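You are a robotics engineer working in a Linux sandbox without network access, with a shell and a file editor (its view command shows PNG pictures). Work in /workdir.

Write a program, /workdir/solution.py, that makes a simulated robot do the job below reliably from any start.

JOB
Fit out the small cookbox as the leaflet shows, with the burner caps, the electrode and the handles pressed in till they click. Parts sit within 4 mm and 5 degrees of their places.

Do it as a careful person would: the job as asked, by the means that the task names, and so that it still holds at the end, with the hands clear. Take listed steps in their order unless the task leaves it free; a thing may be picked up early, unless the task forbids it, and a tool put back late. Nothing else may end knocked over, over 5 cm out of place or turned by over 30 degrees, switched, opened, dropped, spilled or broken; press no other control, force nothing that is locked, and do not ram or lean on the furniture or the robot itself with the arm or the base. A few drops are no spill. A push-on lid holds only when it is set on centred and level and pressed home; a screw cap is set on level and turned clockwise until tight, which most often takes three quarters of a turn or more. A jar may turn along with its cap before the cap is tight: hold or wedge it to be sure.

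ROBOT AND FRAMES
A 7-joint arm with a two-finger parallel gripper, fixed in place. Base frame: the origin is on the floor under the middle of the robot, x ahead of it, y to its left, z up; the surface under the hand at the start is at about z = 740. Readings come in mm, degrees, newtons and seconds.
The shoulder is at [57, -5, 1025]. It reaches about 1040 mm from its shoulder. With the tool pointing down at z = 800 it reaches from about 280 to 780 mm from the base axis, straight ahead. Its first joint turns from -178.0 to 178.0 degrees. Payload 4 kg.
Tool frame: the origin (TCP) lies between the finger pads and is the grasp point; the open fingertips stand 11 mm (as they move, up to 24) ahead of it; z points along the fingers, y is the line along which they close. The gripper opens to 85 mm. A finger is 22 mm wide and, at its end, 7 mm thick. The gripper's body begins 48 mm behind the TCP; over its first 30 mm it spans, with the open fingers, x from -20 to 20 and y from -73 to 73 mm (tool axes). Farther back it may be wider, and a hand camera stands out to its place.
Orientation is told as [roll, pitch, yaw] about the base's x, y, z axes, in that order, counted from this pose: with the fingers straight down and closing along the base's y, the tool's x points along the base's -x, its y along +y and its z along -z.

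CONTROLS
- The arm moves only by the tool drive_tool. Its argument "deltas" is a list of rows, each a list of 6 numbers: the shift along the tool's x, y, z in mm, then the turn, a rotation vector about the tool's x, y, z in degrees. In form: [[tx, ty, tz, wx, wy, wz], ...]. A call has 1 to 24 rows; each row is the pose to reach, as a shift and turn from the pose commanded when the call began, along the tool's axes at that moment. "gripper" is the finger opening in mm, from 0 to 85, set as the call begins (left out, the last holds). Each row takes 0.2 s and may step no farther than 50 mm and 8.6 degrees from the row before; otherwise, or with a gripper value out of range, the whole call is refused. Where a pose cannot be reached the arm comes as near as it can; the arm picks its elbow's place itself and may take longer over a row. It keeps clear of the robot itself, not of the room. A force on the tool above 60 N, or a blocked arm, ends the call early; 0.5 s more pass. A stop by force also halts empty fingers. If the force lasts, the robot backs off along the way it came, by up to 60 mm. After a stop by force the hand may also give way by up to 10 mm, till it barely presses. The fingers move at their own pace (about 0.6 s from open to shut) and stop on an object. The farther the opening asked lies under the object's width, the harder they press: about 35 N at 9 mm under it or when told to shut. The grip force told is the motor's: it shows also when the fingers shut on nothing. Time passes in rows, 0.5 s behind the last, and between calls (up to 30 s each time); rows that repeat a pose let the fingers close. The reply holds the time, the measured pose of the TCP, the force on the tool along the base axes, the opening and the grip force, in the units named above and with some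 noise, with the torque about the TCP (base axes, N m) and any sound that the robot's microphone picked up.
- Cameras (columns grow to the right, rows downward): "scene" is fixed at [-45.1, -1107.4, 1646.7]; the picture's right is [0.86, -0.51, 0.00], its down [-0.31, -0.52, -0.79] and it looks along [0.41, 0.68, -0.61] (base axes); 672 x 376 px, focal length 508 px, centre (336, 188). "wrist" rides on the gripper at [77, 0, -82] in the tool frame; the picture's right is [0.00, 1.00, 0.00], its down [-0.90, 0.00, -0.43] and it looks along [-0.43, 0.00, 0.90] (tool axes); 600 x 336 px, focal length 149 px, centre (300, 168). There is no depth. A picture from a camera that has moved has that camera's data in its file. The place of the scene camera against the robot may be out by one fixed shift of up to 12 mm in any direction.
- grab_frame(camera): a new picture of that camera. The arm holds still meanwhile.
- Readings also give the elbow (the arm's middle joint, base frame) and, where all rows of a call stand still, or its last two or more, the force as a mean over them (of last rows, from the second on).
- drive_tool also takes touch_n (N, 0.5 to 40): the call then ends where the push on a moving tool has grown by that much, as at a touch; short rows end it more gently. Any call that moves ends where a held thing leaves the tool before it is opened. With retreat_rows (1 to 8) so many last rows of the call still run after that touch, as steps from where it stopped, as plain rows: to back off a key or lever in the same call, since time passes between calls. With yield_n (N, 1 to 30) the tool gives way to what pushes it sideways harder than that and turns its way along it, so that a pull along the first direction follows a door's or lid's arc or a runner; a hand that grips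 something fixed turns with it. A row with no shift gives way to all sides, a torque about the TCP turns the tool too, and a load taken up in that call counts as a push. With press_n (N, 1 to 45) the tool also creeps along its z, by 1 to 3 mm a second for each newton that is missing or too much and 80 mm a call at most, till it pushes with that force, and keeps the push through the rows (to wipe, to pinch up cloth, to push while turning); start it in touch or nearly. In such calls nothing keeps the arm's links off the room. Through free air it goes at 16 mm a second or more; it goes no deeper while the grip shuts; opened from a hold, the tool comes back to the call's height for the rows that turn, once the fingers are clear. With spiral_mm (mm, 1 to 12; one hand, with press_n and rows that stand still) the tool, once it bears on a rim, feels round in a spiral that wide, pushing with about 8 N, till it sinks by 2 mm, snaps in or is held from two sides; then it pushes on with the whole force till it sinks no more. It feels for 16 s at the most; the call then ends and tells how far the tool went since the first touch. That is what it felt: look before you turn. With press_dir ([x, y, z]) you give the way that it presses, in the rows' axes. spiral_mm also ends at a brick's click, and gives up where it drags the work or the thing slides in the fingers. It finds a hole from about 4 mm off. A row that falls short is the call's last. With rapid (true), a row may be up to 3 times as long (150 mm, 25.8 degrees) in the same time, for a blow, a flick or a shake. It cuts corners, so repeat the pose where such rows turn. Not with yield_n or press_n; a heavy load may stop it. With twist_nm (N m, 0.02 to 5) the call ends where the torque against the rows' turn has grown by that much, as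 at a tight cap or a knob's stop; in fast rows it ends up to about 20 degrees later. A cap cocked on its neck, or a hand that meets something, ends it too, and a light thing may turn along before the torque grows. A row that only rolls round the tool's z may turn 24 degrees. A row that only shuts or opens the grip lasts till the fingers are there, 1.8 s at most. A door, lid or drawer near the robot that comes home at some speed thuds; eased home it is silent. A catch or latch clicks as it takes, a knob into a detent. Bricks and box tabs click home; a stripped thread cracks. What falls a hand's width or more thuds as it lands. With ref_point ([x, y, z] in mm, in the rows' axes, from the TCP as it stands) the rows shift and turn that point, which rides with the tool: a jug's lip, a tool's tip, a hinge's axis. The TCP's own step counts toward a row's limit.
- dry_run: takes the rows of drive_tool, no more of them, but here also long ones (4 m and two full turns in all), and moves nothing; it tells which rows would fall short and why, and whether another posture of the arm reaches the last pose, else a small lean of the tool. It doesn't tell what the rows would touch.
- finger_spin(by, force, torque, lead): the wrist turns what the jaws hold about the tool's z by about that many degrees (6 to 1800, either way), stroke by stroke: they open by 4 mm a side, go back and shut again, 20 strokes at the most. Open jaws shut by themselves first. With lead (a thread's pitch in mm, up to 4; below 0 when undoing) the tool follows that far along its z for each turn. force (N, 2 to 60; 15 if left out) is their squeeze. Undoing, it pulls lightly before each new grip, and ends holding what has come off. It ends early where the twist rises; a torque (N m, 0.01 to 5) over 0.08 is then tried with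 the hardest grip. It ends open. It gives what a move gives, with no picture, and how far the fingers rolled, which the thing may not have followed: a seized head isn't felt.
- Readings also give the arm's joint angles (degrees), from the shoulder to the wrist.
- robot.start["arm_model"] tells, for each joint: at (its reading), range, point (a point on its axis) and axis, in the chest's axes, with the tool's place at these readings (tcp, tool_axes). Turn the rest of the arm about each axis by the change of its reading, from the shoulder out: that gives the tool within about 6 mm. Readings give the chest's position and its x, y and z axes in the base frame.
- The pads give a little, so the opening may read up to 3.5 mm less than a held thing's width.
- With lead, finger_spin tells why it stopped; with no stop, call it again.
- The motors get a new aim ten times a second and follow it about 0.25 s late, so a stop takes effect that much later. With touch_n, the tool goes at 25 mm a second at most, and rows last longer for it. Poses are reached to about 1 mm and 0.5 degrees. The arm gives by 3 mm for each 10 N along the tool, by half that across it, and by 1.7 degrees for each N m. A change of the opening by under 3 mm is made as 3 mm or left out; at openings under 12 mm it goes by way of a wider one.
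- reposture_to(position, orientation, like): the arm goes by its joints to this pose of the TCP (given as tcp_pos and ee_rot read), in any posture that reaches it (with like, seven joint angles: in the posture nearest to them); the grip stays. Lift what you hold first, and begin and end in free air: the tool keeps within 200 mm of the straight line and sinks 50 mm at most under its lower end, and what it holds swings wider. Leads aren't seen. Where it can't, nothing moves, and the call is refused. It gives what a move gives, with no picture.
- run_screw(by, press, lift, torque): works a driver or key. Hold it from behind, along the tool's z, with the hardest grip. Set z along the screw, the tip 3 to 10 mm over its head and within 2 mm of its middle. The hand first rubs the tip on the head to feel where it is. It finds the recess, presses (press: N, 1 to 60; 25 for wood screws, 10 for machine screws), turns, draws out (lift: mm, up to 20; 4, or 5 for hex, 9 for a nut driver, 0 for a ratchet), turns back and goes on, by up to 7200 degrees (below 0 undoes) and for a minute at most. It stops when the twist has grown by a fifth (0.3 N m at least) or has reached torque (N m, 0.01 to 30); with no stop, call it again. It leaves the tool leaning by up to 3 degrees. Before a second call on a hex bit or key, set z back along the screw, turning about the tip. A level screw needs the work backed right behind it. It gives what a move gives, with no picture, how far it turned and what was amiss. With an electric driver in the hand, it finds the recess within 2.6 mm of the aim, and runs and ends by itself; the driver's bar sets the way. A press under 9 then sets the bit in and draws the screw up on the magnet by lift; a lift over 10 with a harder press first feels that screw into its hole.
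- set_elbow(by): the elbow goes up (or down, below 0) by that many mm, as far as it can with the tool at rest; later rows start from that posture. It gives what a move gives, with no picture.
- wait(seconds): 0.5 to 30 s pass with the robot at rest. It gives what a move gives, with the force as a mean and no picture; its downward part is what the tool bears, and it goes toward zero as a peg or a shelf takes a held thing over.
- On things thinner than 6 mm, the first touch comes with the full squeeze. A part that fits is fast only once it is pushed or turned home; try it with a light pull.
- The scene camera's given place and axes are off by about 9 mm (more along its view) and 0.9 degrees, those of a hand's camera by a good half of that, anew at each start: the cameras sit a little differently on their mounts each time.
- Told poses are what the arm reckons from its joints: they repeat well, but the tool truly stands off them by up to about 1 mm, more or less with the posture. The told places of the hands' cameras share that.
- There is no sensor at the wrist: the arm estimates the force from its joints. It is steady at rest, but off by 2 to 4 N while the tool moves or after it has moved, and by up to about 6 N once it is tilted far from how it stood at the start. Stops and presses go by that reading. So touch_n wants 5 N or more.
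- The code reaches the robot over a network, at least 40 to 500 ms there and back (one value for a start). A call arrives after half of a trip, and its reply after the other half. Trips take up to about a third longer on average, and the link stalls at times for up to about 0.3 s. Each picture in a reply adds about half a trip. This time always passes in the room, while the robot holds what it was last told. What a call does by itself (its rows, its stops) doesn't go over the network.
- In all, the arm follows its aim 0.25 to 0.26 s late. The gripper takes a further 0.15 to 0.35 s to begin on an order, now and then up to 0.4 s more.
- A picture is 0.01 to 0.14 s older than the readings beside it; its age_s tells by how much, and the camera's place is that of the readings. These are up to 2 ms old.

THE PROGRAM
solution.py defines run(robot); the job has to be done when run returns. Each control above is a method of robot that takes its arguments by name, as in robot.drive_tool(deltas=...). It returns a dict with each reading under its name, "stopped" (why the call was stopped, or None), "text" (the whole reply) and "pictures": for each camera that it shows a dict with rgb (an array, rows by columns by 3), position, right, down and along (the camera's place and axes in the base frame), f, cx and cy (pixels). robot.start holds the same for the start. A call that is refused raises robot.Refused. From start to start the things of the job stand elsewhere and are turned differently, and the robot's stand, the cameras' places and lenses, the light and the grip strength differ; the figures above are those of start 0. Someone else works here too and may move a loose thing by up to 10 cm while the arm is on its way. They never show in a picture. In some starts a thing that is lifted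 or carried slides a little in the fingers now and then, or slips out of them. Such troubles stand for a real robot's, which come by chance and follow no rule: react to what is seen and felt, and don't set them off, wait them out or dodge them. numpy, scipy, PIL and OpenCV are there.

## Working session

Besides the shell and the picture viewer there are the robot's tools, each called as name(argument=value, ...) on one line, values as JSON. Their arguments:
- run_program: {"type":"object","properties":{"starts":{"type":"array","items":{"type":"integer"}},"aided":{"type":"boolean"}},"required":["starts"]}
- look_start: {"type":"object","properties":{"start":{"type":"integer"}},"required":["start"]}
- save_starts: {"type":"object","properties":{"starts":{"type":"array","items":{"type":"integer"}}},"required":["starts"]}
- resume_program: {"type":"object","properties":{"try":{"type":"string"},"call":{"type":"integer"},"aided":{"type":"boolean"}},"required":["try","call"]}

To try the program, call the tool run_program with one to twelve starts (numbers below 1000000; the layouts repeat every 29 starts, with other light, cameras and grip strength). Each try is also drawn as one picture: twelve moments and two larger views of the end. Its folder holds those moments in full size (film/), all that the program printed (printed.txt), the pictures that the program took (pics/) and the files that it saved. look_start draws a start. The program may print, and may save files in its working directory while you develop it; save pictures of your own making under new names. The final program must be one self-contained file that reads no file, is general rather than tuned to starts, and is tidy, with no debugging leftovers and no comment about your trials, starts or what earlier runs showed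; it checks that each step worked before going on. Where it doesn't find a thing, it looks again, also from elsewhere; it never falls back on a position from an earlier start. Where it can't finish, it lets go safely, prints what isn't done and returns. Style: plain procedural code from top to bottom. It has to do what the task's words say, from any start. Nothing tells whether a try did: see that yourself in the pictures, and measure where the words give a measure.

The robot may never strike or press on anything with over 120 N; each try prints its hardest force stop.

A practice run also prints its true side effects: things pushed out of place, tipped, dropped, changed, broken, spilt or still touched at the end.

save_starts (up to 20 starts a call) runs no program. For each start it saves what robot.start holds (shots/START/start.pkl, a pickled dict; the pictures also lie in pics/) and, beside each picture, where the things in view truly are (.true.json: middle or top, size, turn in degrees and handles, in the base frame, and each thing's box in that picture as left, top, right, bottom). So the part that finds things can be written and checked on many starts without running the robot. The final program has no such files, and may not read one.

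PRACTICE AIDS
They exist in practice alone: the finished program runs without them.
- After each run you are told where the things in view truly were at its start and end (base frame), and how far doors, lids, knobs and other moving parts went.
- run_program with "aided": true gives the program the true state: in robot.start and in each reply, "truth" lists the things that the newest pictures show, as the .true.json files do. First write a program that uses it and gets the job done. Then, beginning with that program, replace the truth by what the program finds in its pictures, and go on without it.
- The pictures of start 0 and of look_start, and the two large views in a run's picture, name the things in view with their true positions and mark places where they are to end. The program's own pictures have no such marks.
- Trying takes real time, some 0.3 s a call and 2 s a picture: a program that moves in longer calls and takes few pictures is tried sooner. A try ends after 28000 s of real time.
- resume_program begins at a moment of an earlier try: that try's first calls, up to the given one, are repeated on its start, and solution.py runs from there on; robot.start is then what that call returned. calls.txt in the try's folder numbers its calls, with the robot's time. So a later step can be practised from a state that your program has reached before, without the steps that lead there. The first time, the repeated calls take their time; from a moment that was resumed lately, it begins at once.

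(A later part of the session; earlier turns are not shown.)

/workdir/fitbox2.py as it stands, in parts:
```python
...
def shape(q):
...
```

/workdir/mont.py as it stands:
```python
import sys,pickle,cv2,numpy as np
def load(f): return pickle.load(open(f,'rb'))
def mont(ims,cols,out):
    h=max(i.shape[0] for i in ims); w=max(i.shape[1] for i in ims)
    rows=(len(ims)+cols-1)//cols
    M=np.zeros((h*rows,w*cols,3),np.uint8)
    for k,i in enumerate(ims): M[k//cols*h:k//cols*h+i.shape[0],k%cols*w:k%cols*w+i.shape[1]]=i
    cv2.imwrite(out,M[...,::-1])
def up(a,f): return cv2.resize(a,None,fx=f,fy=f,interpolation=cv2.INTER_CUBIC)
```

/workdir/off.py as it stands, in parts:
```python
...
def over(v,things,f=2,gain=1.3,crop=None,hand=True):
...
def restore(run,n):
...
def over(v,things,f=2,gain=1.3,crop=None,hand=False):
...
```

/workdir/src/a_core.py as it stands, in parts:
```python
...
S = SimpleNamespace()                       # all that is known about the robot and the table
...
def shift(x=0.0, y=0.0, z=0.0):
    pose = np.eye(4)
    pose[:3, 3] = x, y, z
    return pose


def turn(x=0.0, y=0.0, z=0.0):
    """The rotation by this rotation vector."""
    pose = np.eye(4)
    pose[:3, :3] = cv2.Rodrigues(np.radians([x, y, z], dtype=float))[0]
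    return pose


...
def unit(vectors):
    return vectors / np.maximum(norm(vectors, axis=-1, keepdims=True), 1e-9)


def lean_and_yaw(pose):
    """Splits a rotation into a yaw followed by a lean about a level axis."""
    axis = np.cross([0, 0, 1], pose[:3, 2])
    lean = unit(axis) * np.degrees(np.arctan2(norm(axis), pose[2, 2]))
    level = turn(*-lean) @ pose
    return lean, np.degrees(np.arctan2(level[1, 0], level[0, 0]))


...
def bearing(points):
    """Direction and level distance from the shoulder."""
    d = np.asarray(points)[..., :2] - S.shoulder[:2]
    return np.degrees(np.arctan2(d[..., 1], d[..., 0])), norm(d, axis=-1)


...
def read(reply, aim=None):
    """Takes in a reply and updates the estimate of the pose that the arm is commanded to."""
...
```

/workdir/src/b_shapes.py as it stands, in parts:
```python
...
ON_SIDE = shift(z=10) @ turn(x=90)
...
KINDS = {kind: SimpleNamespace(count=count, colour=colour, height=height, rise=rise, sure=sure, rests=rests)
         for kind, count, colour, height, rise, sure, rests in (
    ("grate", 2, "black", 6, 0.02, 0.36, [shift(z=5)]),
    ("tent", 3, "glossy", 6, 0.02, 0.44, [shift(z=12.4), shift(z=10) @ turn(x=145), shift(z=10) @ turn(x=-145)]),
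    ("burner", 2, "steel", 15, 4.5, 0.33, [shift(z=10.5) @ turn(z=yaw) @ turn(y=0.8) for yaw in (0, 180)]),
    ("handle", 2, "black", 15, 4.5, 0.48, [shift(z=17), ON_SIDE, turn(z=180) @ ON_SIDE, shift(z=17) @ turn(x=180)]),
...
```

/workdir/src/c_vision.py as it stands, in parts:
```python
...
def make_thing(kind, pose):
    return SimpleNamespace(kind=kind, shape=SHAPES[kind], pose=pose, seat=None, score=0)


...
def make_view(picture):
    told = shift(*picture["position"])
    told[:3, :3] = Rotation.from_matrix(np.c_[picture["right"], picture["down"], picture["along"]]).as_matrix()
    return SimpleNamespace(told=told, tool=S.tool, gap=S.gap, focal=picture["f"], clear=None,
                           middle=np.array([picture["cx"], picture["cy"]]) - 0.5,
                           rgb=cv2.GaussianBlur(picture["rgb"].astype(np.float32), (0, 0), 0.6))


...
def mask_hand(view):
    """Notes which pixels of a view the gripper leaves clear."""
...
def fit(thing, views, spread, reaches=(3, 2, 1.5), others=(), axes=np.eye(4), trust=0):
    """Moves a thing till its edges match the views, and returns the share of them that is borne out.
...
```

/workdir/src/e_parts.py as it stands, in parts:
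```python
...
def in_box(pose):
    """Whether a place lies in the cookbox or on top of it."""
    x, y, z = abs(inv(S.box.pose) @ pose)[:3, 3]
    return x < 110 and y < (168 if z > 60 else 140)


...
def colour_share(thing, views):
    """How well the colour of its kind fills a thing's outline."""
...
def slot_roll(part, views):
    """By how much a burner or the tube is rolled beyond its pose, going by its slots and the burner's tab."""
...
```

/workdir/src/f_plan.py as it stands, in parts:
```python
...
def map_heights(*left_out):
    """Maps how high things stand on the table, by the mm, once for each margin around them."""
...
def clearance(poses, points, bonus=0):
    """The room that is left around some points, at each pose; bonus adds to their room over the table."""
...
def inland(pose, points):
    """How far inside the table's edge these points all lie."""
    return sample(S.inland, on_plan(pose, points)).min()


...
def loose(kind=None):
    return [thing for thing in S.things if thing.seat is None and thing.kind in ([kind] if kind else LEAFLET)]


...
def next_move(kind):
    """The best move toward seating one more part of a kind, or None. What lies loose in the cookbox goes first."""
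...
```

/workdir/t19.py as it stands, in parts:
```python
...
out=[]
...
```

```bash
cd /workdir && cat > trk.py <<'EOF'
import sys,glob,json,numpy as np
run=sys.argv[1]; t0,t1=float(sys.argv[2]),float(sys.argv[3])
C=[l.split() for l in open(f'runs/{run}/calls.txt')]
G=[(int(c[0]),float(c[1])) for c in C if c[3]=='grab_frame']
last=0; out=[]
for k,(f,(n,t)) in enumerate(zip(sorted(glob.glob(f'runs/{run}/pics/*_wrist.json'),key=lambda f:int(f.split('/')[-1].split('_')[0]))[1:],G)):
    j=json.load(open(f))
    if t0<=t<=t1:
        R=np.c_[j['right'],j['down'],j['along']]@np.array([[0,1,0],[-.9,0,-.43],[-.43,0,.9]])
        p=np.array(j['position'])-R@[77,0,-82]
        out.append('p%d c%d %.0fs %d,%d,%d L%.0f y%.0f'%(k+1,n,t,*p,np.degrees(np.arccos(min(1,-R[2,2]/np.linalg.norm(R[:,2])))),np.degrees(np.arctan2(R[1,0],R[0,0]))))
print(' | '.join(out))
EOF
python trk.py 024_start121 480 1600; cat pl.sh; head -c 1500 t19.py; for f in t1[5-9].py t2*.py; do echo "== $f: $(grep -c next_move $f)"; done
```

```text
p86 c240 487s 677,-59,813 L0 y-15 | p87 c251 505s 622,-143,904 L22 y-0 | p88 c253 507s 689,-143,938 L8 y-0 | p89 c255 510s 689,26,938 L8 y-0 | p90 c257 512s 623,26,905 L22 y-0 | p91 c259 517s 637,307,839 L0 y-22 | p92 c261 519s 593,192,839 L20 y-24 | p93 c263 523s 641,347,831 L20 y-111 | p94 c267 535s 712,260,781 L0 y75 | p95 c270 539s 712,260,762 L0 y75 | p96 c276 550s 622,-144,906 L22 y-0 | p97 c278 552s 689,-143,939 L8 y0 | p98 c280 555s 689,26,940 L8 y0 | p99 c282 557s 623,26,906 L22 y0 | p100 c284 578s 463,-33,903 L0 y-5 | p101 c286 581s 493,-284,903 L0 y-33 | p102 c288 583s 494,-458,897 L5 y-47 | p103 c290 586s 679,-412,865 L25 y-34 | p104 c292 589s 711,-282,877 L19 y-23 | p105 c294 593s 677,177,895 L7 y16 | p106 c296 596s 697,354,871 L23 y29 | p107 c298 598s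 509,389,902 L0 y41 | p108 c300 600s 464,290,903 L0 y36 | p109 c302 604s 538,79,903 L0 y9 | p110 c304 611s 543,237,840 L0 y26 | p111 c306 616s 624,170,831 L20 y160 | p112 c308 621s 672,195,840 L0 y71 | p113 c311 626s 618,275,780 L0 y96 | p114 c314 630s 618,275,762 L0 y96 | p115 c320 638s 591,195,842 L0 y71 | p116 c322 641s 554,177,811 L20 y116 | p117 c324 644s 672,194,843 L0 y71 | p118 c326 650s 537,237,840 L0 y26 | p119 c328 655s 618,170,831 L20 y160 | p120 c330 658s 708,256,840 L0 y116 | p121 c334 669s 612,274,780 L0 y-85 | p122 c337 674s 613,274,763 L0 y-85 | p123 c343 683s 593,318,842 L0 y-67 | p124 c345 686s 551,311,833 L20 y-111 | p125 c347 688s 589,251,837 L20 y-67 | p126 c349 697s 551,299,840 L0 y-20 | p127 c351 701s 611,282,841 L20 y-108 | p128 c353 706s 611,177,840 L0 y25 | p129 c356 712s 635,242,780 L0 y96 | p130 c359 717s 635,242,762 L0 y96 | p131 c363 725s 689,13,864 L0 y0 | p132 c371 739s 622,-143,906 L22 y-0 | p133 c373 742s 689,-143,939 L8 y0 | p134 c375 744s 689,26,940 L8 y0 | p135 c377 747s 622,26,906 L22 y-0 | p136 c379 753s 797,243,826 L20 y18 | p137 c381 758s 839,156,830 L20 y151 | p138 c383 760s 860,277,882 L40 y146 | p139 c386 768s 862,262,795 L24 y9 | p140 c394 788s 609,313,805 L20 y29 | p141 c396 790s 615,404,839 L0 y30 | p142 c398 792s 690,272,839 L0 y29 | p143 c401 798s 708,336,782 L20 y99 | p144 c404 803s 709,336,765 L20 y99 | p145 c408 811s 698,-58,865 L20 y-0 | p146 c416 825s 623,-143,906 L22 y-0 | p147 c418 828s 689,-144,940 L8 y-0 | p148 c420 830s 689,25,940 L8 y-0 | p149 c422 832s 623,26,906 L22 y-0 | p150 c424 838s 627,163,826 L20 y-32 | p151 c426 840s 665,253,837 L0 y-31 | p152 c428 844s 612,240,829 L20 y-119 | p153 c431 853s 654,161,806 L2 y22 | p154 c434 858s 653,161,777 L3 y22 | p155 c438 863s 697,258,795 L3 y30 | p156 c446 877s 712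,234,841 L0 y66 | p157 c448 879s 663,169,815 L20 y68 | p158 c450 883s 694,164,841 L0 y21 | p159 c453 889s 708,260,808 L32 y28 | p160 c456 894s 708,261,779 L32 y28 | p161 c463 912s 664,168,815 L20 y68 | p162 c465 915s 713,232,843 L0 y66 | p163 c467 918s 695,162,843 L0 y21 | p164 c469 922s 628,170,804 L20 y17 | p165 c471 925s 708,195,838 L0 y17 | p166 c473 927s 654,258,838 L0 y17 | p167 c476 934s 718,197,808 L32 y68 | p168 c479 939s 718,196,779 L32 y68 | p169 c483 947s 694,274,865 L58 y123 | p170 c491 963s 723,165,921 L20 y111 | p171 c493 968s 638,306,927 L0 y21 | p172 c495 971s 693,163,927 L0 y21 | p173 c497 975s 704,170,837 L0 y15 | p174 c499 978s 667,173,800 L20 y61 | p175 c501 981s 710,250,837 L0 y15 | p176 c504 989s 771,191,808 L32 y134 | p177 c507 994s 771,191,780 L32 y134 | p178 c511 1002s 707,228,864 L58 y88 | p179 c518 1016s 687,179,925 L0 y66 | p180 c520 1018s 605,224,887 L20 y68 | p181 c522 1022s 614,202,887 L20 y-25 | p182 c525 1032s 707,233,968 L45 y-96 | p183 c529 1041s 707,234,850 L45 y-96 | p184 c534 1050s 665,326,838 L20 y-69 | p185 c536 1054s 700,248,843 L0 y21 | p186 c538 1057s 615,202,805 L20 y-25 | p187 c540 1062s 650,290,803 L20 y26 | p188 c542 1065s 729,244,838 L0 y26 | p189 c544 1068s 661,382,838 L0 y26 | p190 c547 1089s 735,333,808 L32 y73 | p191 c550 1094s 734,332,780 L32 y73 | p192 c554 1102s 694,274,866 L58 y122 | p193 c562 1122s 687,179,928 L0 y66 | p194 c564 1125s 605,224,889 L20 y68 | p195 c566 1130s 614,201,890 L20 y-26 | p196 c568 1134s 605,219,837 L0 y-29 | p197 c570 1136s 568,133,799 L20 y-31 | p198 c572 1140s 561,157,799 L20 y63 | p199 c575 1150s 694,184,807 L32 y68 | p200 c578 1155s 696,182,779 L32 y68 | p201 c583 1167s 705,345,844 L58 y147 | p202 c590 1184s 645,281,927 L0 y26 | p203 c592 1187s 608,277,889 L20 y73 | p204 c594 1191s 618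,255,889 L20 y-21 | p205 c596 1206s 622,-144,905 L22 y-0 | p206 c598 1209s 689,-143,940 L8 y0 | p207 c600 1211s 689,26,939 L8 y0 | p208 c602 1214s 623,25,906 L22 y0 | p209 c604 1232s 466,-22,903 L0 y-3 | p210 c606 1235s 529,-297,903 L0 y-32 | p211 c608 1237s 523,-420,899 L4 y-42 | p212 c610 1240s 735,-467,859 L28 y-35 | p213 c612 1243s 682,-234,890 L11 y-21 | p214 c614 1246s 673,192,895 L7 y17 | p215 c616 1249s 756,316,859 L28 y25 | p216 c618 1252s 521,340,902 L0 y37 | p217 c620 1254s 495,229,903 L0 y28 | p218 c622 1256s 465,96,902 L0 y14 | p219 c624 1266s 773,370,828 L20 y-21 | p220 c626 1270s 706,382,805 L20 y-64 | p221 c628 1274s 712,404,812 L20 y26 | p222 c631 1279s 802,350,808 L32 y32 | p223 c634 1284s 803,349,779 L32 y32 | p224 c639 1297s 707,228,885 L58 y-93 | p225 c646 1313s 663,325,922 L20 y-69 | p226 c648 1319s 694,163,927 L0 y21 | p227 c650 1321s 639,306,926 L0 y21 | p228 c653 1346s 701,256,962 L45 y117 | p229 c660 1357s 686,179,924 L0 y67 | p230 c662 1360s 604,225,886 L20 y68 | p231 c664 1364s 613,202,886 L20 y-26 | p232 c667 1372s 702,256,962 L45 y-63 | p233 c675 1399s 643,227,925 L0 y22 | p234 c677 1402s 614,203,888 L20 y-25 | p235 c679 1406s 605,226,888 L20 y68 | p236 c681 1411s 637,323,804 L20 y29 | p237 c683 1413s 620,402,813 L20 y29 | p238 c685 1416s 764,283,838 L20 y76 | p239 c688 1421s 721,367,809 L32 y83 | p240 c691 1426s 720,367,780 L32 y83 | p241 c696 1437s 694,274,865 L58 y122 | p242 c704 1458s 687,179,928 L0 y66 | p243 c706 1460s 604,224,890 L20 y68 | p244 c708 1464s 613,202,890 L20 y-26 | p245 c710 1485s 622,-143,905 L22 y-0 | p246 c712 1488s 689,-144,939 L8 y-0 | p247 c714 1490s 688,25,939 L8 y-0 | p248 c716 1493s 622,25,906 L22 y-0 | p249 c718 1513s 493,-72,903 L0 y-9 | p250 c720 1516s 466,-228,903 L0 y-29 | p251 c722 1518s 525,-428,897 L5 y-43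 | p252 c724 1521s 734,-405,860 L28 y-31 | p253 c726 1523s 714,-268,878 L19 y-22 | p254 c728 1527s 708,193,886 L13 y17 | p255 c730 1529s 737,294,867 L24 y23 | p256 c732 1532s 483,402,903 L0 y43 | p257 c734 1534s 444,231,903 L0 y31 | p258 c736 1536s 488,139,903 L0 y18 | p259 c738 1542s 615,379,814 L20 y-18 | p260 c740 1546s 706,274,841 L0 y29 | p261 c742 1548s 631,407,840 L0 y29
export OMP_NUM_THREADS=1 OPENBLAS_NUM_THREADS=1; python t6.py 0 1 2 3 4 5 6 7 8 9 10 11 > /tmp/a.txt 2>&1 & python t6.py 13 14 15 17 19 20 22 23 24 25 26 27 > /tmp/b.txt 2>&1; wait; cat /tmp/a.txt /tmp/b.txt
from bench import *
out=[]
for run in sorted(glob.glob('runs/019*')+glob.glob('runs/02[012]*'))[int(sys.argv[1])::2]:
    run=run[5:]; anchor=None
    for l in open(f'runs/{run}/log.txt'):
        if '>>' in l: anchor=None
        m=re.search(r' p(\d+) +check_box',l)
        if not m: continue
        n=int(m.group(1)); restore(run,n)
        if not S.held: continue
        if anchor is None: anchor=S.box.pose
        V=[rview(run,n)]; t=[t for v in V for t in tposes(v) if t['kind']=='box']
        if not t: continue
        T=shift(*t[0]['centre'][:2],740)@turn(z=t[0]['yaw']+90)
        base=shift(z=S.frame[2,3]-anchor[2,3])@anchor; others=seated()+[S.held]; R={}
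        for name,dz,sz,sc in ('scan',0,.15,1),('plain',0,.15,0),('up',1.2,.15,0),('down',-1.2,.15,0),('free',0,.7,0):
            b=make_thing('box',shift(z=dz)@base)
            if sc: scan(b,V,around(base,base,x=(2,1),y=(2,1)),others,outline=False)
            s=fit(b,V,(1.5,1.5,sz,0.001,0.001,0.5),(3,2,1.5),others); R[name]=[*between(shift(),inv(T)@b.pose)[[0,1,2,5]],s]
        out.append((run,n,S.held.kind,between(shift(),inv(T)@base)[[0,1,2,5]],R))
pickle.dump(out,open(f'/tmp/cb{sys.argv[1]}.pkl','wb'))
== t15.py: 0
== t16.py: 0
== t17.py: 0
== t18.py: 0
== t19.py: 0
== t2.py: 0
== t20.py: 0
== t21.py: 0
== t22.py: 0
== t23.py: 0
== t24.py: 0
== t25.py: 0
== t26.py: 0
```

```bash
cd /workdir && cat >> off.py <<'EOF'
def fview(run,n,gap=0):
    import json
    f=sorted(glob.glob(f'/workdir/runs/{run}/pics/*_wrist.png'),key=lambda f:int(f.split('/')[-1].split('_')[0]))[n]
    p=json.load(open(f[:-3]+'json')); p['rgb']=cv2.imread(f)[...,::-1].copy(); S.gap=gap; v=make_view(p); v.tool=v.told@inv(S.camera); v.raw=p['rgb']; v.truth=[]; mask_hand(v); return v
EOF
cat > u1.py <<'EOF'
from off import *
restore('025_start121',70)
ims=[]
for n in (94,95,113,114,121,122,139,140,150,153,154,155,157,159,160,162,165,168,169,170):
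    v=fview('024_start121',n); a=np.uint8(255*(v.raw/255)**0.7)[:,100:500].copy(); cv2.putText(a,str(n),(5,20),0,.6,(0,255,0),2); ims.append(a[:260])
mont(ims,4,'v/a.png')
EOF
export OMP_NUM_THREADS=1 OPENBLAS_NUM_THREADS=1; python u1.py
```

```text
(no output)
```

View /workdir/v/a.png

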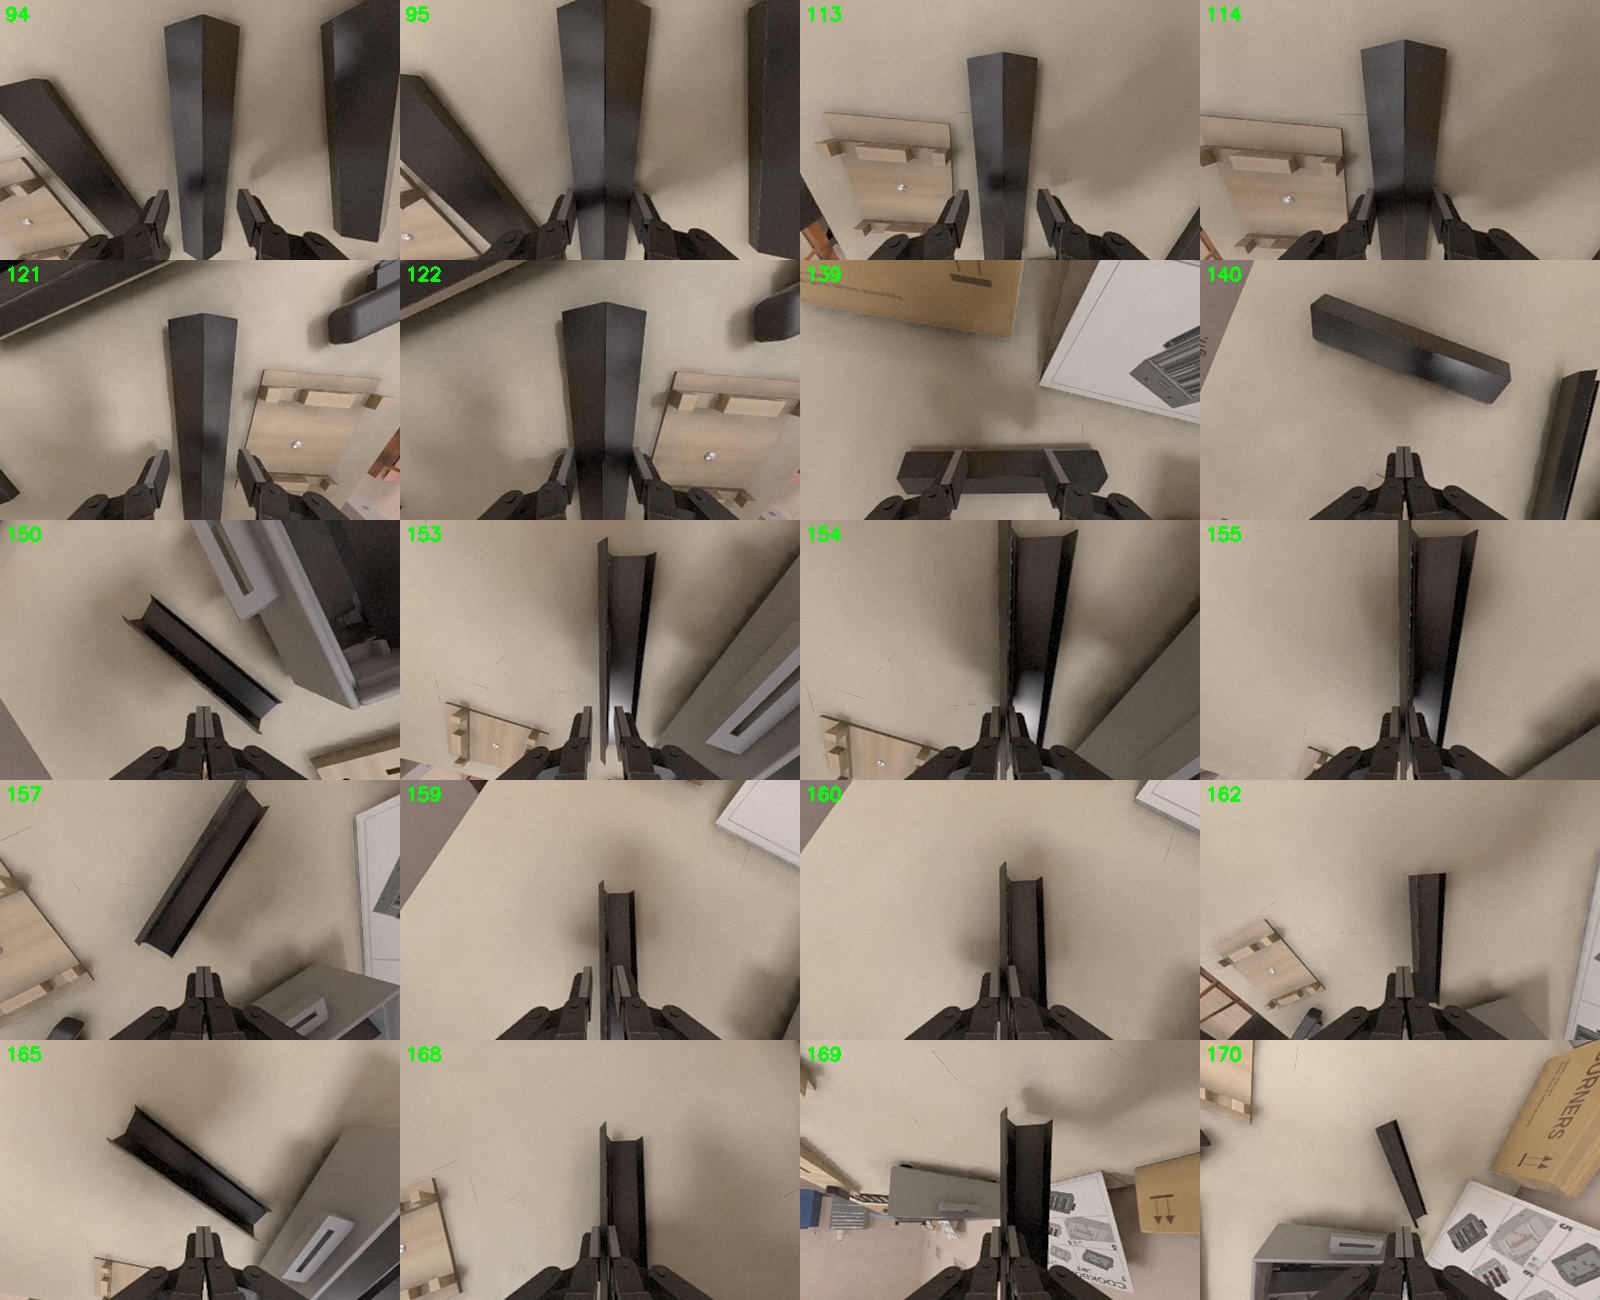

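```bash
cd /workdir && cat > u1.py <<'EOF'
from off import *
restore('025_start121',70)
ims=[]
for n in map(int,sys.argv[2:]):
    v=fview(sys.argv[1],n); a=np.uint8(255*(v.raw/255)**0.7)[:,100:500].copy(); cv2.putText(a,str(n),(5,20),0,.6,(0,255,0),2); ims.append(a[:260])
mont(ims,4,'v/a.png')
EOF
export OMP_NUM_THREADS=1 OPENBLAS_NUM_THREADS=1; python u1.py 024_start121 178 179 180 182 183 184 192 193 201 202 224 225 228 229 232 233 236 241 242 259
```

```text
(no output)
```

View /workdir/v/a.png

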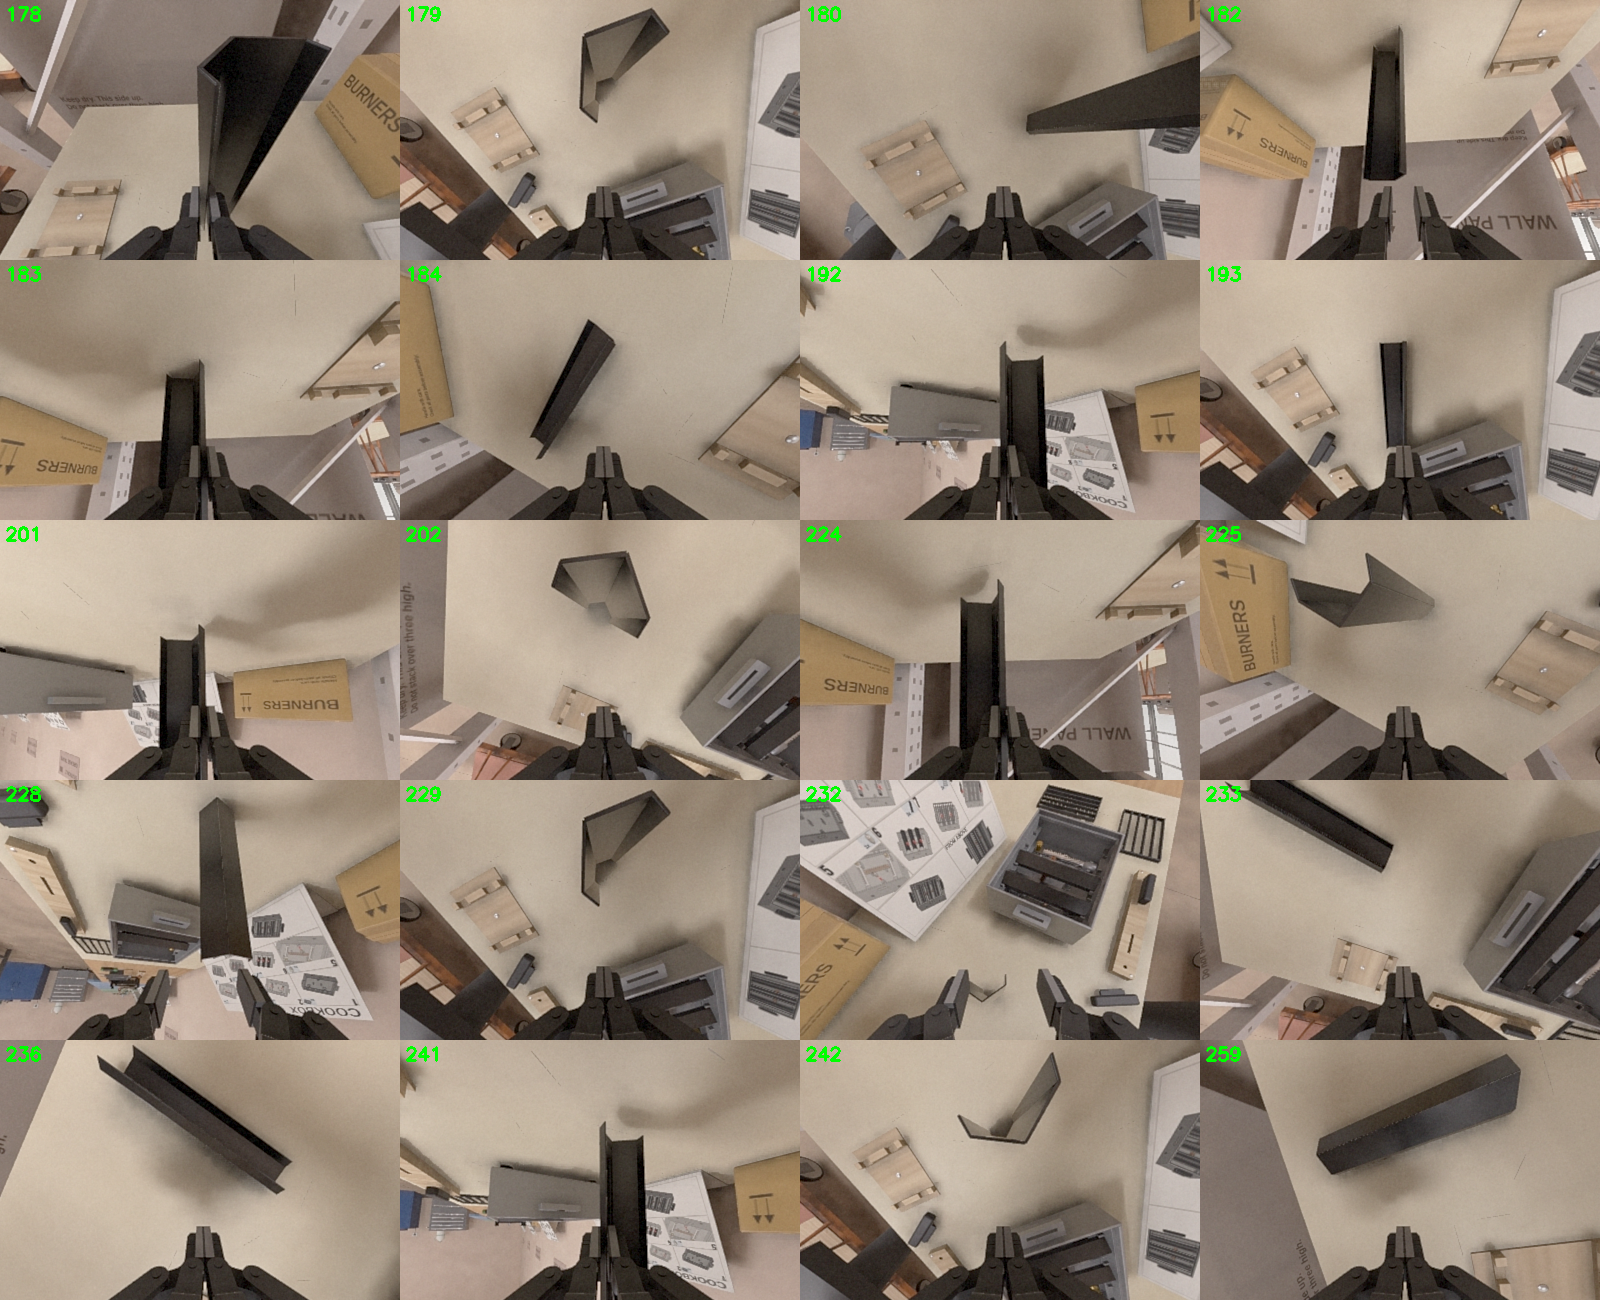

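```bash
cd /workdir && python trk.py 024_start114 225 345; cat > u2.py <<'EOF'
from off import *
import re
restore('025_start114',40)
S.things=[t for t in S.things if t.kind!='burner']
N=list(map(int,sys.argv[1:]))
V=[fview('024_start114',n) for n in N]
best=None
for yaw in range(0,360,30):
    t=make_thing('burner',shift(327,-365,822.5)@turn(z=yaw)@turn(y=-90))
    sup=fit(t,V,(5,5,1,.05,.05,5)); print(yaw,'%.2f %.2f'%(sup,colour_share(t,V)),slot_roll(t,V))
    if best is None or sup>best[0]: best=sup,t
mont([over(v,[best[1]]*k,3,1.3,(best[1].pose[:3,3],500,500)) for k in (0,1) for v in V],3,'v/a.png')
EOF
```

```text
p47 c113 226s 281,486,857 L25 y58 | p48 c116 237s 363,463,798 L36 y80 | p49 c119 241s 359,463,777 L36 y80 | p50 c125 255s 305,-369,840 L58 y-170 | p51 c132 270s 337,-282,905 L0 y-99 | p52 c134 272s 372,-306,923 L25 y-54 | p53 c136 276s 316,-251,874 L20 y-144 | p54 c138 293s 423,55,905 L22 y-0 | p55 c140 295s 489,55,940 L8 y-0 | p56 c142 296s 489,226,939 L8 y-0 | p57 c144 298s 423,226,906 L22 y-0 | p58 c146 311s 293,122,903 L0 y28 | p59 c148 313s 311,-52,903 L1 y-12 | p60 c150 316s 301,-286,902 L0 y-50 | p61 c152 318s 572,-295,902 L0 y-30 | p62 c154 321s 500,-133,903 L0 y-17 | p63 c156 324s 536,352,902 L0 y37 | p64 c158 326s 586,505,870 L23 y44 | p65 c160 328s 322,589,896 L7 y66 | p66 c162 331s 279,391,903 L0 y61 | p67 c164 332s 350,285,902 L0 y45 | p68 c166 338s 423,55,905 L22 y-0 | p69 c168 340s 489,55,939 L8 y-0 | p70 c170 342s 489,224,939 L8 y-0 | p71 c172 344s 423,225,905 L22 y-0
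```

```bash
cd /workdir && export OMP_NUM_THREADS=1 OPENBLAS_NUM_THREADS=1; python u2.py 51 52 53
```

```text
0 0.26 0.12 -125
30 0.29 0.11 -150
60 0.49 0.12 0
90 0.29 0.12 -30
120 0.28 0.13 -50
150 0.27 0.12 -90
180 0.26 0.12 -125
210 0.30 0.11 25
240 0.51 0.13 0
270 0.30 0.11 -25
300 0.27 0.12 -45
330 0.26 0.12 -90
```

View /workdir/v/a.png

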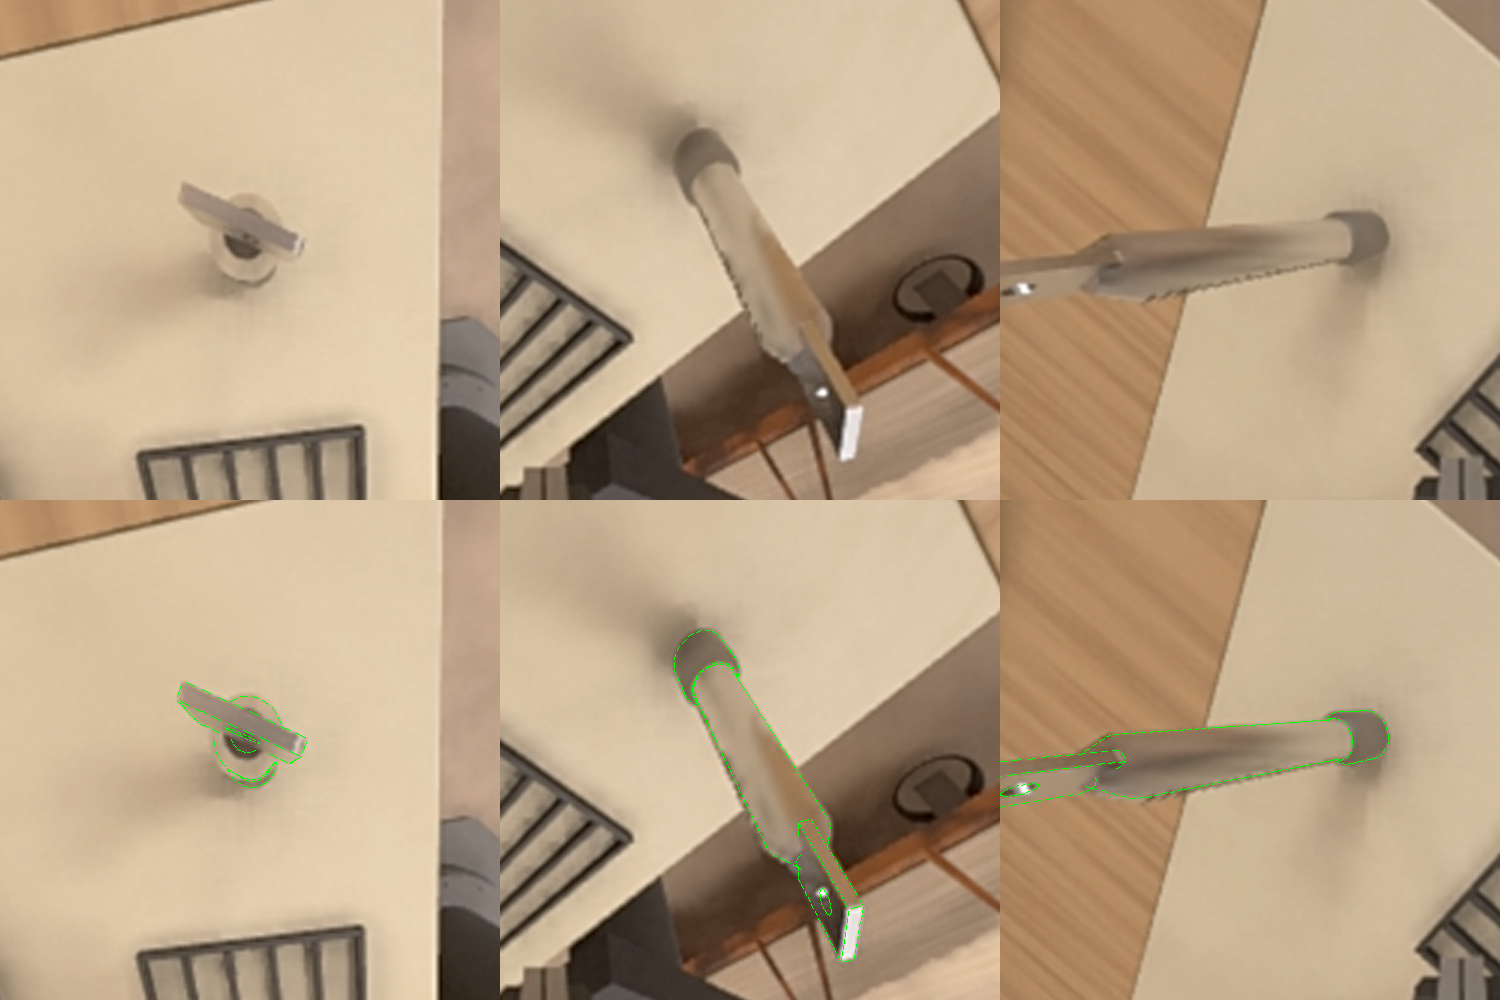

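```bash
cd /workdir && for r in 018 019 020 021 022; do python story.py $r | grep -B0 "LAY90\|LAY14" | grep -v " han " | cut -c1-260; done; cat > mc.py <<'EOF'
from off import *
import re,random
part_=int(sys.argv[1]); kinds=sys.argv[2].split(','); N=int(sys.argv[3]); rng=np.random.default_rng(part_)
runs=[r[5:] for r in sorted(glob.glob('runs/02[123]_*'))]
def picks(run,kind):
    return [int(m.group(1)) for m in re.finditer(r' p(\d+) +>> seat %s'%kind,open(f'runs/{run}/log.txt').read())]
def rest_of(kind):
    if kind=='burner': return shift(z=10.5)@turn(y=0.8)@turn(x=rng.choice([0,180])+rng.uniform(-50,50))
    if kind=='tube': k=rng.integers(4); return shift(z=7-k%2)@turn(x=90*k)
    if kind=='cap': return [shift(z=8.75),shift(z=9)@turn(x=180),shift(z=-2)@ON_SIDE][rng.choice(3,p=(.3,.15,.55))]
    if kind=='electrode': return shift(z=-3)@ON_SIDE
    if kind=='handle': return KINDS[kind].rests[rng.choice(4,p=(.1,.35,.35,.2))]
    R=KINDS[kind].rests; return R[rng.integers(len(R))]
def case(kind):
    while True:
        run=runs[rng.integers(len(runs))]; P=picks(run,kind)
        if not P: continue
        n=P[rng.integers(len(P))]; restore(run,n); S.failed=[]; S.held=None
        L=loose(kind)
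        if not L: continue
        p=L[rng.integers(len(L))]; map_heights(p); a=p.pose[:3,3].copy(); yaw0=lean_and_yaw(p.pose)[1]
        for _ in range(30):
            q=a+unit(S.box.pose[:3,3]-a)*rng.uniform(0,110)+rng.normal(0,25,3)
            yaw=(yaw0+rng.normal(0,25)) if p.shape.radius>30 else rng.uniform(0,360)
            pose=shift(q[0],q[1],S.frame[2,3])@turn(z=yaw)@rest_of(kind)
            if clearance(shift(z=2)@pose,p.shape.skin,25)>=1 and inland(pose,[0,0,0])>8 and not in_box(pose):
                p.pose=pose; return run,n,p
if __name__=='__main__':
  for kind in kinds:
    res=[]
    for i in range(N):
        run,n,p=case(kind); p0=p.pose; chain=[]
        others=[t for t in loose(kind) if t is not p]
        for t in others: t.kind='x'+kind
        for step in range(7):
            plan=next_move(kind)
            if plan is None: chain.append('NONE'); break
            chain.append(plan.purpose+('' if plan.part is p else ':'+plan.part.kind)+('%.0f'%np.degrees(np.arccos(np.clip(plan.goal[2,2],-1,1))) if plan.purpose=='lay' else ''))
            if plan.purpose=='seat': break
            plan.part.pose=plan.goal
            if plan.part.kind=='tent' and abs(plan.goal[2,1])>.9: plan.part.pose=shift(*plan.goal[:2,3],S.frame[2,3]+12.4)@turn(z=np.degrees(np.arctan2(plan.goal[1,0],plan.goal[0,0])))
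        ok=chain[-1]=='seat'; res.append((ok,len(chain)))
        if not ok:
            q=inv(S.frame)@p0; print(kind,run,n,q[:3,3].round(),'xaxis %.0f'%np.degrees(np.arctan2(q[1,0],q[0,0])),'up',q[2,:3].round(1),'r%.0f'%bearing(p0[:3,3])[1],' '.join(chain),flush=True)
            pickle.dump((kind,run,n,p0,[k for k,t in enumerate(S.things) if t is p][0]),open(f'/tmp/mc_{kind}_{part_}_{i}.pkl','wb'))
    print('==',kind,'ok %d/%d'%(sum(r[0] for r in res),N),'moves %.1f'%np.mean([r[1] for r in res]),flush=True)
EOF
export OMP_NUM_THREADS=1 OPENBLAS_NUM_THREADS=1; rm -f /tmp/mc_*; (timeout 560 python mc.py 0 burner,cap,tube,grate 40 > /tmp/a.txt 2>&1 &  timeout 560 python mc.py 1 electrode,tent,handle 40 > /tmp/b.txt 2>&1; wait); cat /tmp/a.txt /tmp/b.txt
```

```text
--
--
--
--
--
--
--
--
--
--
--
--
--
burner 023_start101 26 [-129.  249.   10.] xaxis -125 up [-0.   0.8 -0.6] r440 lay:tent0 lay:cap0 NONE
burner 023_start88 26 [-114.  174.   11.] xaxis -174 up [-0.   0.4 -0.9] r425 NONE
burner 021_start61 48 [-203.  507.   11.] xaxis 31 up [-0.   0.6 -0.8] r604 lay90 lay90 lay90 lay90 lay90 lay90 lay90
burner 022_start98 26 [-119.  250.   10.] xaxis -86 up [-0.   0.7 -0.7] r526 lay90 lay90 lay90 lay90 lay90 lay90 lay90
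burner 023_start101 26 [-152.  228.   10.] xaxis -120 up [-0.  -0.4 -0.9] r408 lay:tent0 lay:cap0 NONE
burner 022_start92 26 [-126.  213.   11.] xaxis -86 up [-0.   0.4 -0.9] r553 lay90 lay90 lay90 lay90 lay90 lay90 lay90
burner 021_start86 36 [-129.  331.   11.] xaxis -93 up [-0.  -0.4 -0.9] r497 NONE
== burner ok 33/40 moves 2.7
cap 021_start85 46 [-163. -120.    8.] xaxis 131 up [-0.  1.  0.] r296 lay:handle0 NONE
cap 022_start92 46 [ -73. -167.    8.] xaxis -87 up [-0.  1. -0.] r628 lay90 lay90 lay90 lay90 lay90 lay90 lay90
cap 023_start106 59 [-141.  -50.    8.] xaxis 46 up [-0.  1.  0.] r386 lay:electrode0 NONE
cap 022_start92 63 [  59. -154.    8.] xaxis 141 up [0. 1. 0.] r748 NONE
cap 022_start88 46 [  60. -164.    8.] xaxis 78 up [ 0.  1. -0.] r631 NONE
cap 023_start109 59 [-123.  -19.    8.] xaxis -170 up [-0.  1. -0.] r387 NONE
cap 021_start74 56 [-177.  -99.    8.] xaxis 60 up [0. 1. 0.] r459 lay90 lay90 lay90 lay90 lay90 lay90 lay90
cap 021_start83 56 [-167.  119.    8.] xaxis -65 up [-0.  1. -0.] r444 lay90 lay90 lay90 lay90 lay90 lay90 lay90
cap 023_start106 49 [-150.  150.    9.] xaxis 94 up [-0. -0. -1.] r419 lay90 lay90 lay90 lay90 lay90 lay90 lay90
cap 023_start109 59 [-183.  -27.    9.] xaxis 109 up [-0.  0. -1.] r327 lay:handle0 NONE
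cap 022_start97 59 [-133.   77.    8.] xaxis 29 up [-0.  1. -0.] r382 lay90 lay90 lay90 lay90 lay90 lay90 lay90
cap 023_start108 56 [-123.   -9.    9.] xaxis -72 up [ 0.  0. -1.] r486 lay:tube0 NONE
cap 022_start89 46 [-129.   -9.    8.] xaxis 144 up [-0.  1. -0.] r355 NONE
cap 021_start63 56 [-92. 189.   8.] xaxis -42 up [-0.  1. -0.] r582 lay90 lay90 lay90 lay90 lay90 lay90 lay90
cap 022_start93 46 [-180.   64.    9.] xaxis -171 up [-0.  0. -1.] r378 lay:handle0 NONE
cap 021_start78 46 [ 180. -140.    8.] xaxis 30 up [-0.  1. -0.] r754 NONE
cap 022_start96 75 [-148. -143.    9.] xaxis -153 up [ 0.  0. -1.] r424 lay90 lay90 lay90 lay90 lay90 lay90 lay90
cap 023_start100 59 [-118.   32.    9.] xaxis 57 up [ 0.  0. -1.] r464 lay:tube0 NONE
electrode 023_start99 82 [-169.  153.    7.] xaxis 101 up [-0.  1. -0.] r392 lay90 lay90 lay90 lay90 lay90 lay90 lay90
electrode 021_start71 88 [ -67. -162.    7.] xaxis -120 up [0. 1. 0.] r573 NONE
electrode 021_start85 80 [-118.  142.    7.] xaxis -44 up [ 0.  1. -0.] r444 NONE
electrode 021_start87 76 [-132.  116.    7.] xaxis -13 up [0. 1. 0.] r431 NONE
electrode 022_start91 76 [-159.  -70.    7.] xaxis -99 up [ 0.  1. -0.] r308 lay90 lay90 lay90 lay90 lay90 lay90 lay90
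electrode 023_start88 80 [-141.  -39.    7.] xaxis 38 up [ 0.  1. -0.] r400 NONE
electrode 022_start95 80 [-172.  104.    7.] xaxis 137 up [ 0.  1. -0.] r387 lay90 lay90 lay90 lay90 lay90 lay90 lay90
electrode 022_start103 79 [-118.  419.    7.] xaxis 103 up [ 0.  1. -0.] r609 lay90 lay90 lay90 lay90 lay90 lay90 lay90
electrode 022_start88 80 [-146.   10.    7.] xaxis 157 up [0. 1. 0.] r385 NONE
electrode 021_start74 87 [-142.  473.    7.] xaxis -143 up [-0.  1. -0.] r623 lay90 lay90 lay90 lay90 lay90 lay90 lay90
electrode 021_start74 87 [-102.  420.    7.] xaxis -56 up [ 0.  1. -0.] r621 lay90 lay90 lay90 lay90 lay90 lay90 lay90
electrode 022_start88 80 [-145.  -15.    7.] xaxis 171 up [0. 1. 0.] r390 NONE
electrode 023_start88 80 [-122.  -21.    7.] xaxis 177 up [0. 1. 0.] r414 NONE
electrode 021_start71 88 [-143. -165.    7.] xaxis -82 up [-0.  1.  0.] r509 lay90 lay90 lay90 lay90 lay90 lay90 lay90
electrode 021_start62 84 [-136.  -59.    7.] xaxis 153 up [ 0.  1. -0.] r334 NONE
electrode 022_start95 80 [-180.  145.    7.] xaxis -19 up [-0.  1.  0.] r381 lay90 lay90 lay90 lay90 lay90 lay90 lay90
electrode 021_start83 80 [-117.  241.    7.] xaxis -68 up [-0.  1. -0.] r552 lay90 lay90 lay90 lay90 lay90 lay90 lay90
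electrode 021_start85 80 [-169.  169.    7.] xaxis 14 up [0. 1. 0.] r425 lay90 lay90 lay90 lay90 lay90 lay90 lay90
electrode 021_start83 80 [-115.  288.    7.] xaxis -25 up [-0.  1. -0.] r583 lay:tent90 lay90 lay90 lay90 lay90 lay90 lay90
electrode 023_start109 83 [-167. -101.    7.] xaxis -102 up [ 0.  1. -0.] r348 lay90 lay90 lay90 lay90 lay90 lay90 lay90
electrode 021_start61 92 [-87. 209.   7.] xaxis -96 up [-0.  1. -0.] r543 lay90 lay90 lay90 lay90 lay90 lay90 lay90
electrode 022_start97 83 [-145.  110.    7.] xaxis 153 up [ 0.  1. -0.] r378 NONE
electrode 023_start107 87 [-109.  169.    7.] xaxis 118 up [-0.  1.  0.] r479 NONE
electrode 023_start100 83 [-144. -169.    7.] xaxis 119 up [0. 1. 0.] r509 lay90 lay90 lay90 lay90 lay90 lay90 lay90
== electrode ok 16/40 moves 3.6
tent 023_start104 102 [ 63. 192.  10.] xaxis -3 up [-0.   0.6 -0.8] r646 NONE
tent 023_start88 111 [147. 169.  10.] xaxis 88 up [ 0.  -0.6 -0.8] r681 lay145 lay145 lay145 lay145 lay145 lay145 lay145
tent 022_start98 113 [ 47. 337.  10.] xaxis 8 up [-0.   0.6 -0.8] r713 lay90 lay90 lay90 lay90 lay90 lay90 lay90
tent 023_start104 102 [ 59. 324.  10.] xaxis 154 up [ 0.   0.6 -0.8] r673 lay90 lay90 lay90 lay90 lay90 lay90 lay90
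tent 022_start90 93 [  2. 324.  10.] xaxis 116 up [ 0.  -0.6 -0.8] r666 lay90 lay90 lay90 lay90 lay90 lay90 lay90
tent 022_start98 113 [130. 314.  10.] xaxis 29 up [-0.   0.6 -0.8] r782 lay90 lay90 lay90 lay90 lay90 lay90 lay90
tent 021_start65 148 [ 29. 304.  10.] xaxis 108 up [ 0.   0.6 -0.8] r726 lay90 lay90 lay90 lay90 lay90 lay90 lay90
tent 023_start105 113 [ 18. 337.  10.] xaxis 107 up [ 0.  -0.6 -0.8] r709 lay90 lay90 lay90 lay90 lay90 lay90 lay90
tent 021_start78 114 [-35. 319.  10.] xaxis 77 up [ 0.   0.6 -0.8] r608 lay90 lay90 lay90 lay90 lay90 lay90 lay90
tent 023_start108 90 [-92. 357.  10.] xaxis 81 up [-0.  -0.6 -0.8] r624 lay90 lay90 lay90 lay90 lay90 lay90 lay90
tent 022_start90 93 [ 83. 351.  10.] xaxis 57 up [-0.  -0.6 -0.8] r751 lay90 lay90 lay90 lay90 lay90 lay90 lay90
tent 022_start96 129 [ 45. 229.  10.] xaxis 23 up [-0.   0.6 -0.8] r662 lay145 lay145 lay145 lay145 lay145 lay145 lay145
tent 023_start105 113 [  7. 322.  10.] xaxis 70 up [ 0.   0.6 -0.8] r691 lay90 lay90 lay90 lay90 lay90 lay90 lay90
tent 021_start86 96 [ 15. 264.  10.] xaxis 49 up [ 0.  -0.6 -0.8] r582 lay145 lay145 lay145 lay145 lay145 lay145 lay145
== tent ok 26/40 moves 3.6
handle 023_start104 146 [-135.    0.   17.] xaxis 82 up [ 0. -0. -1.] r453 NONE
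```

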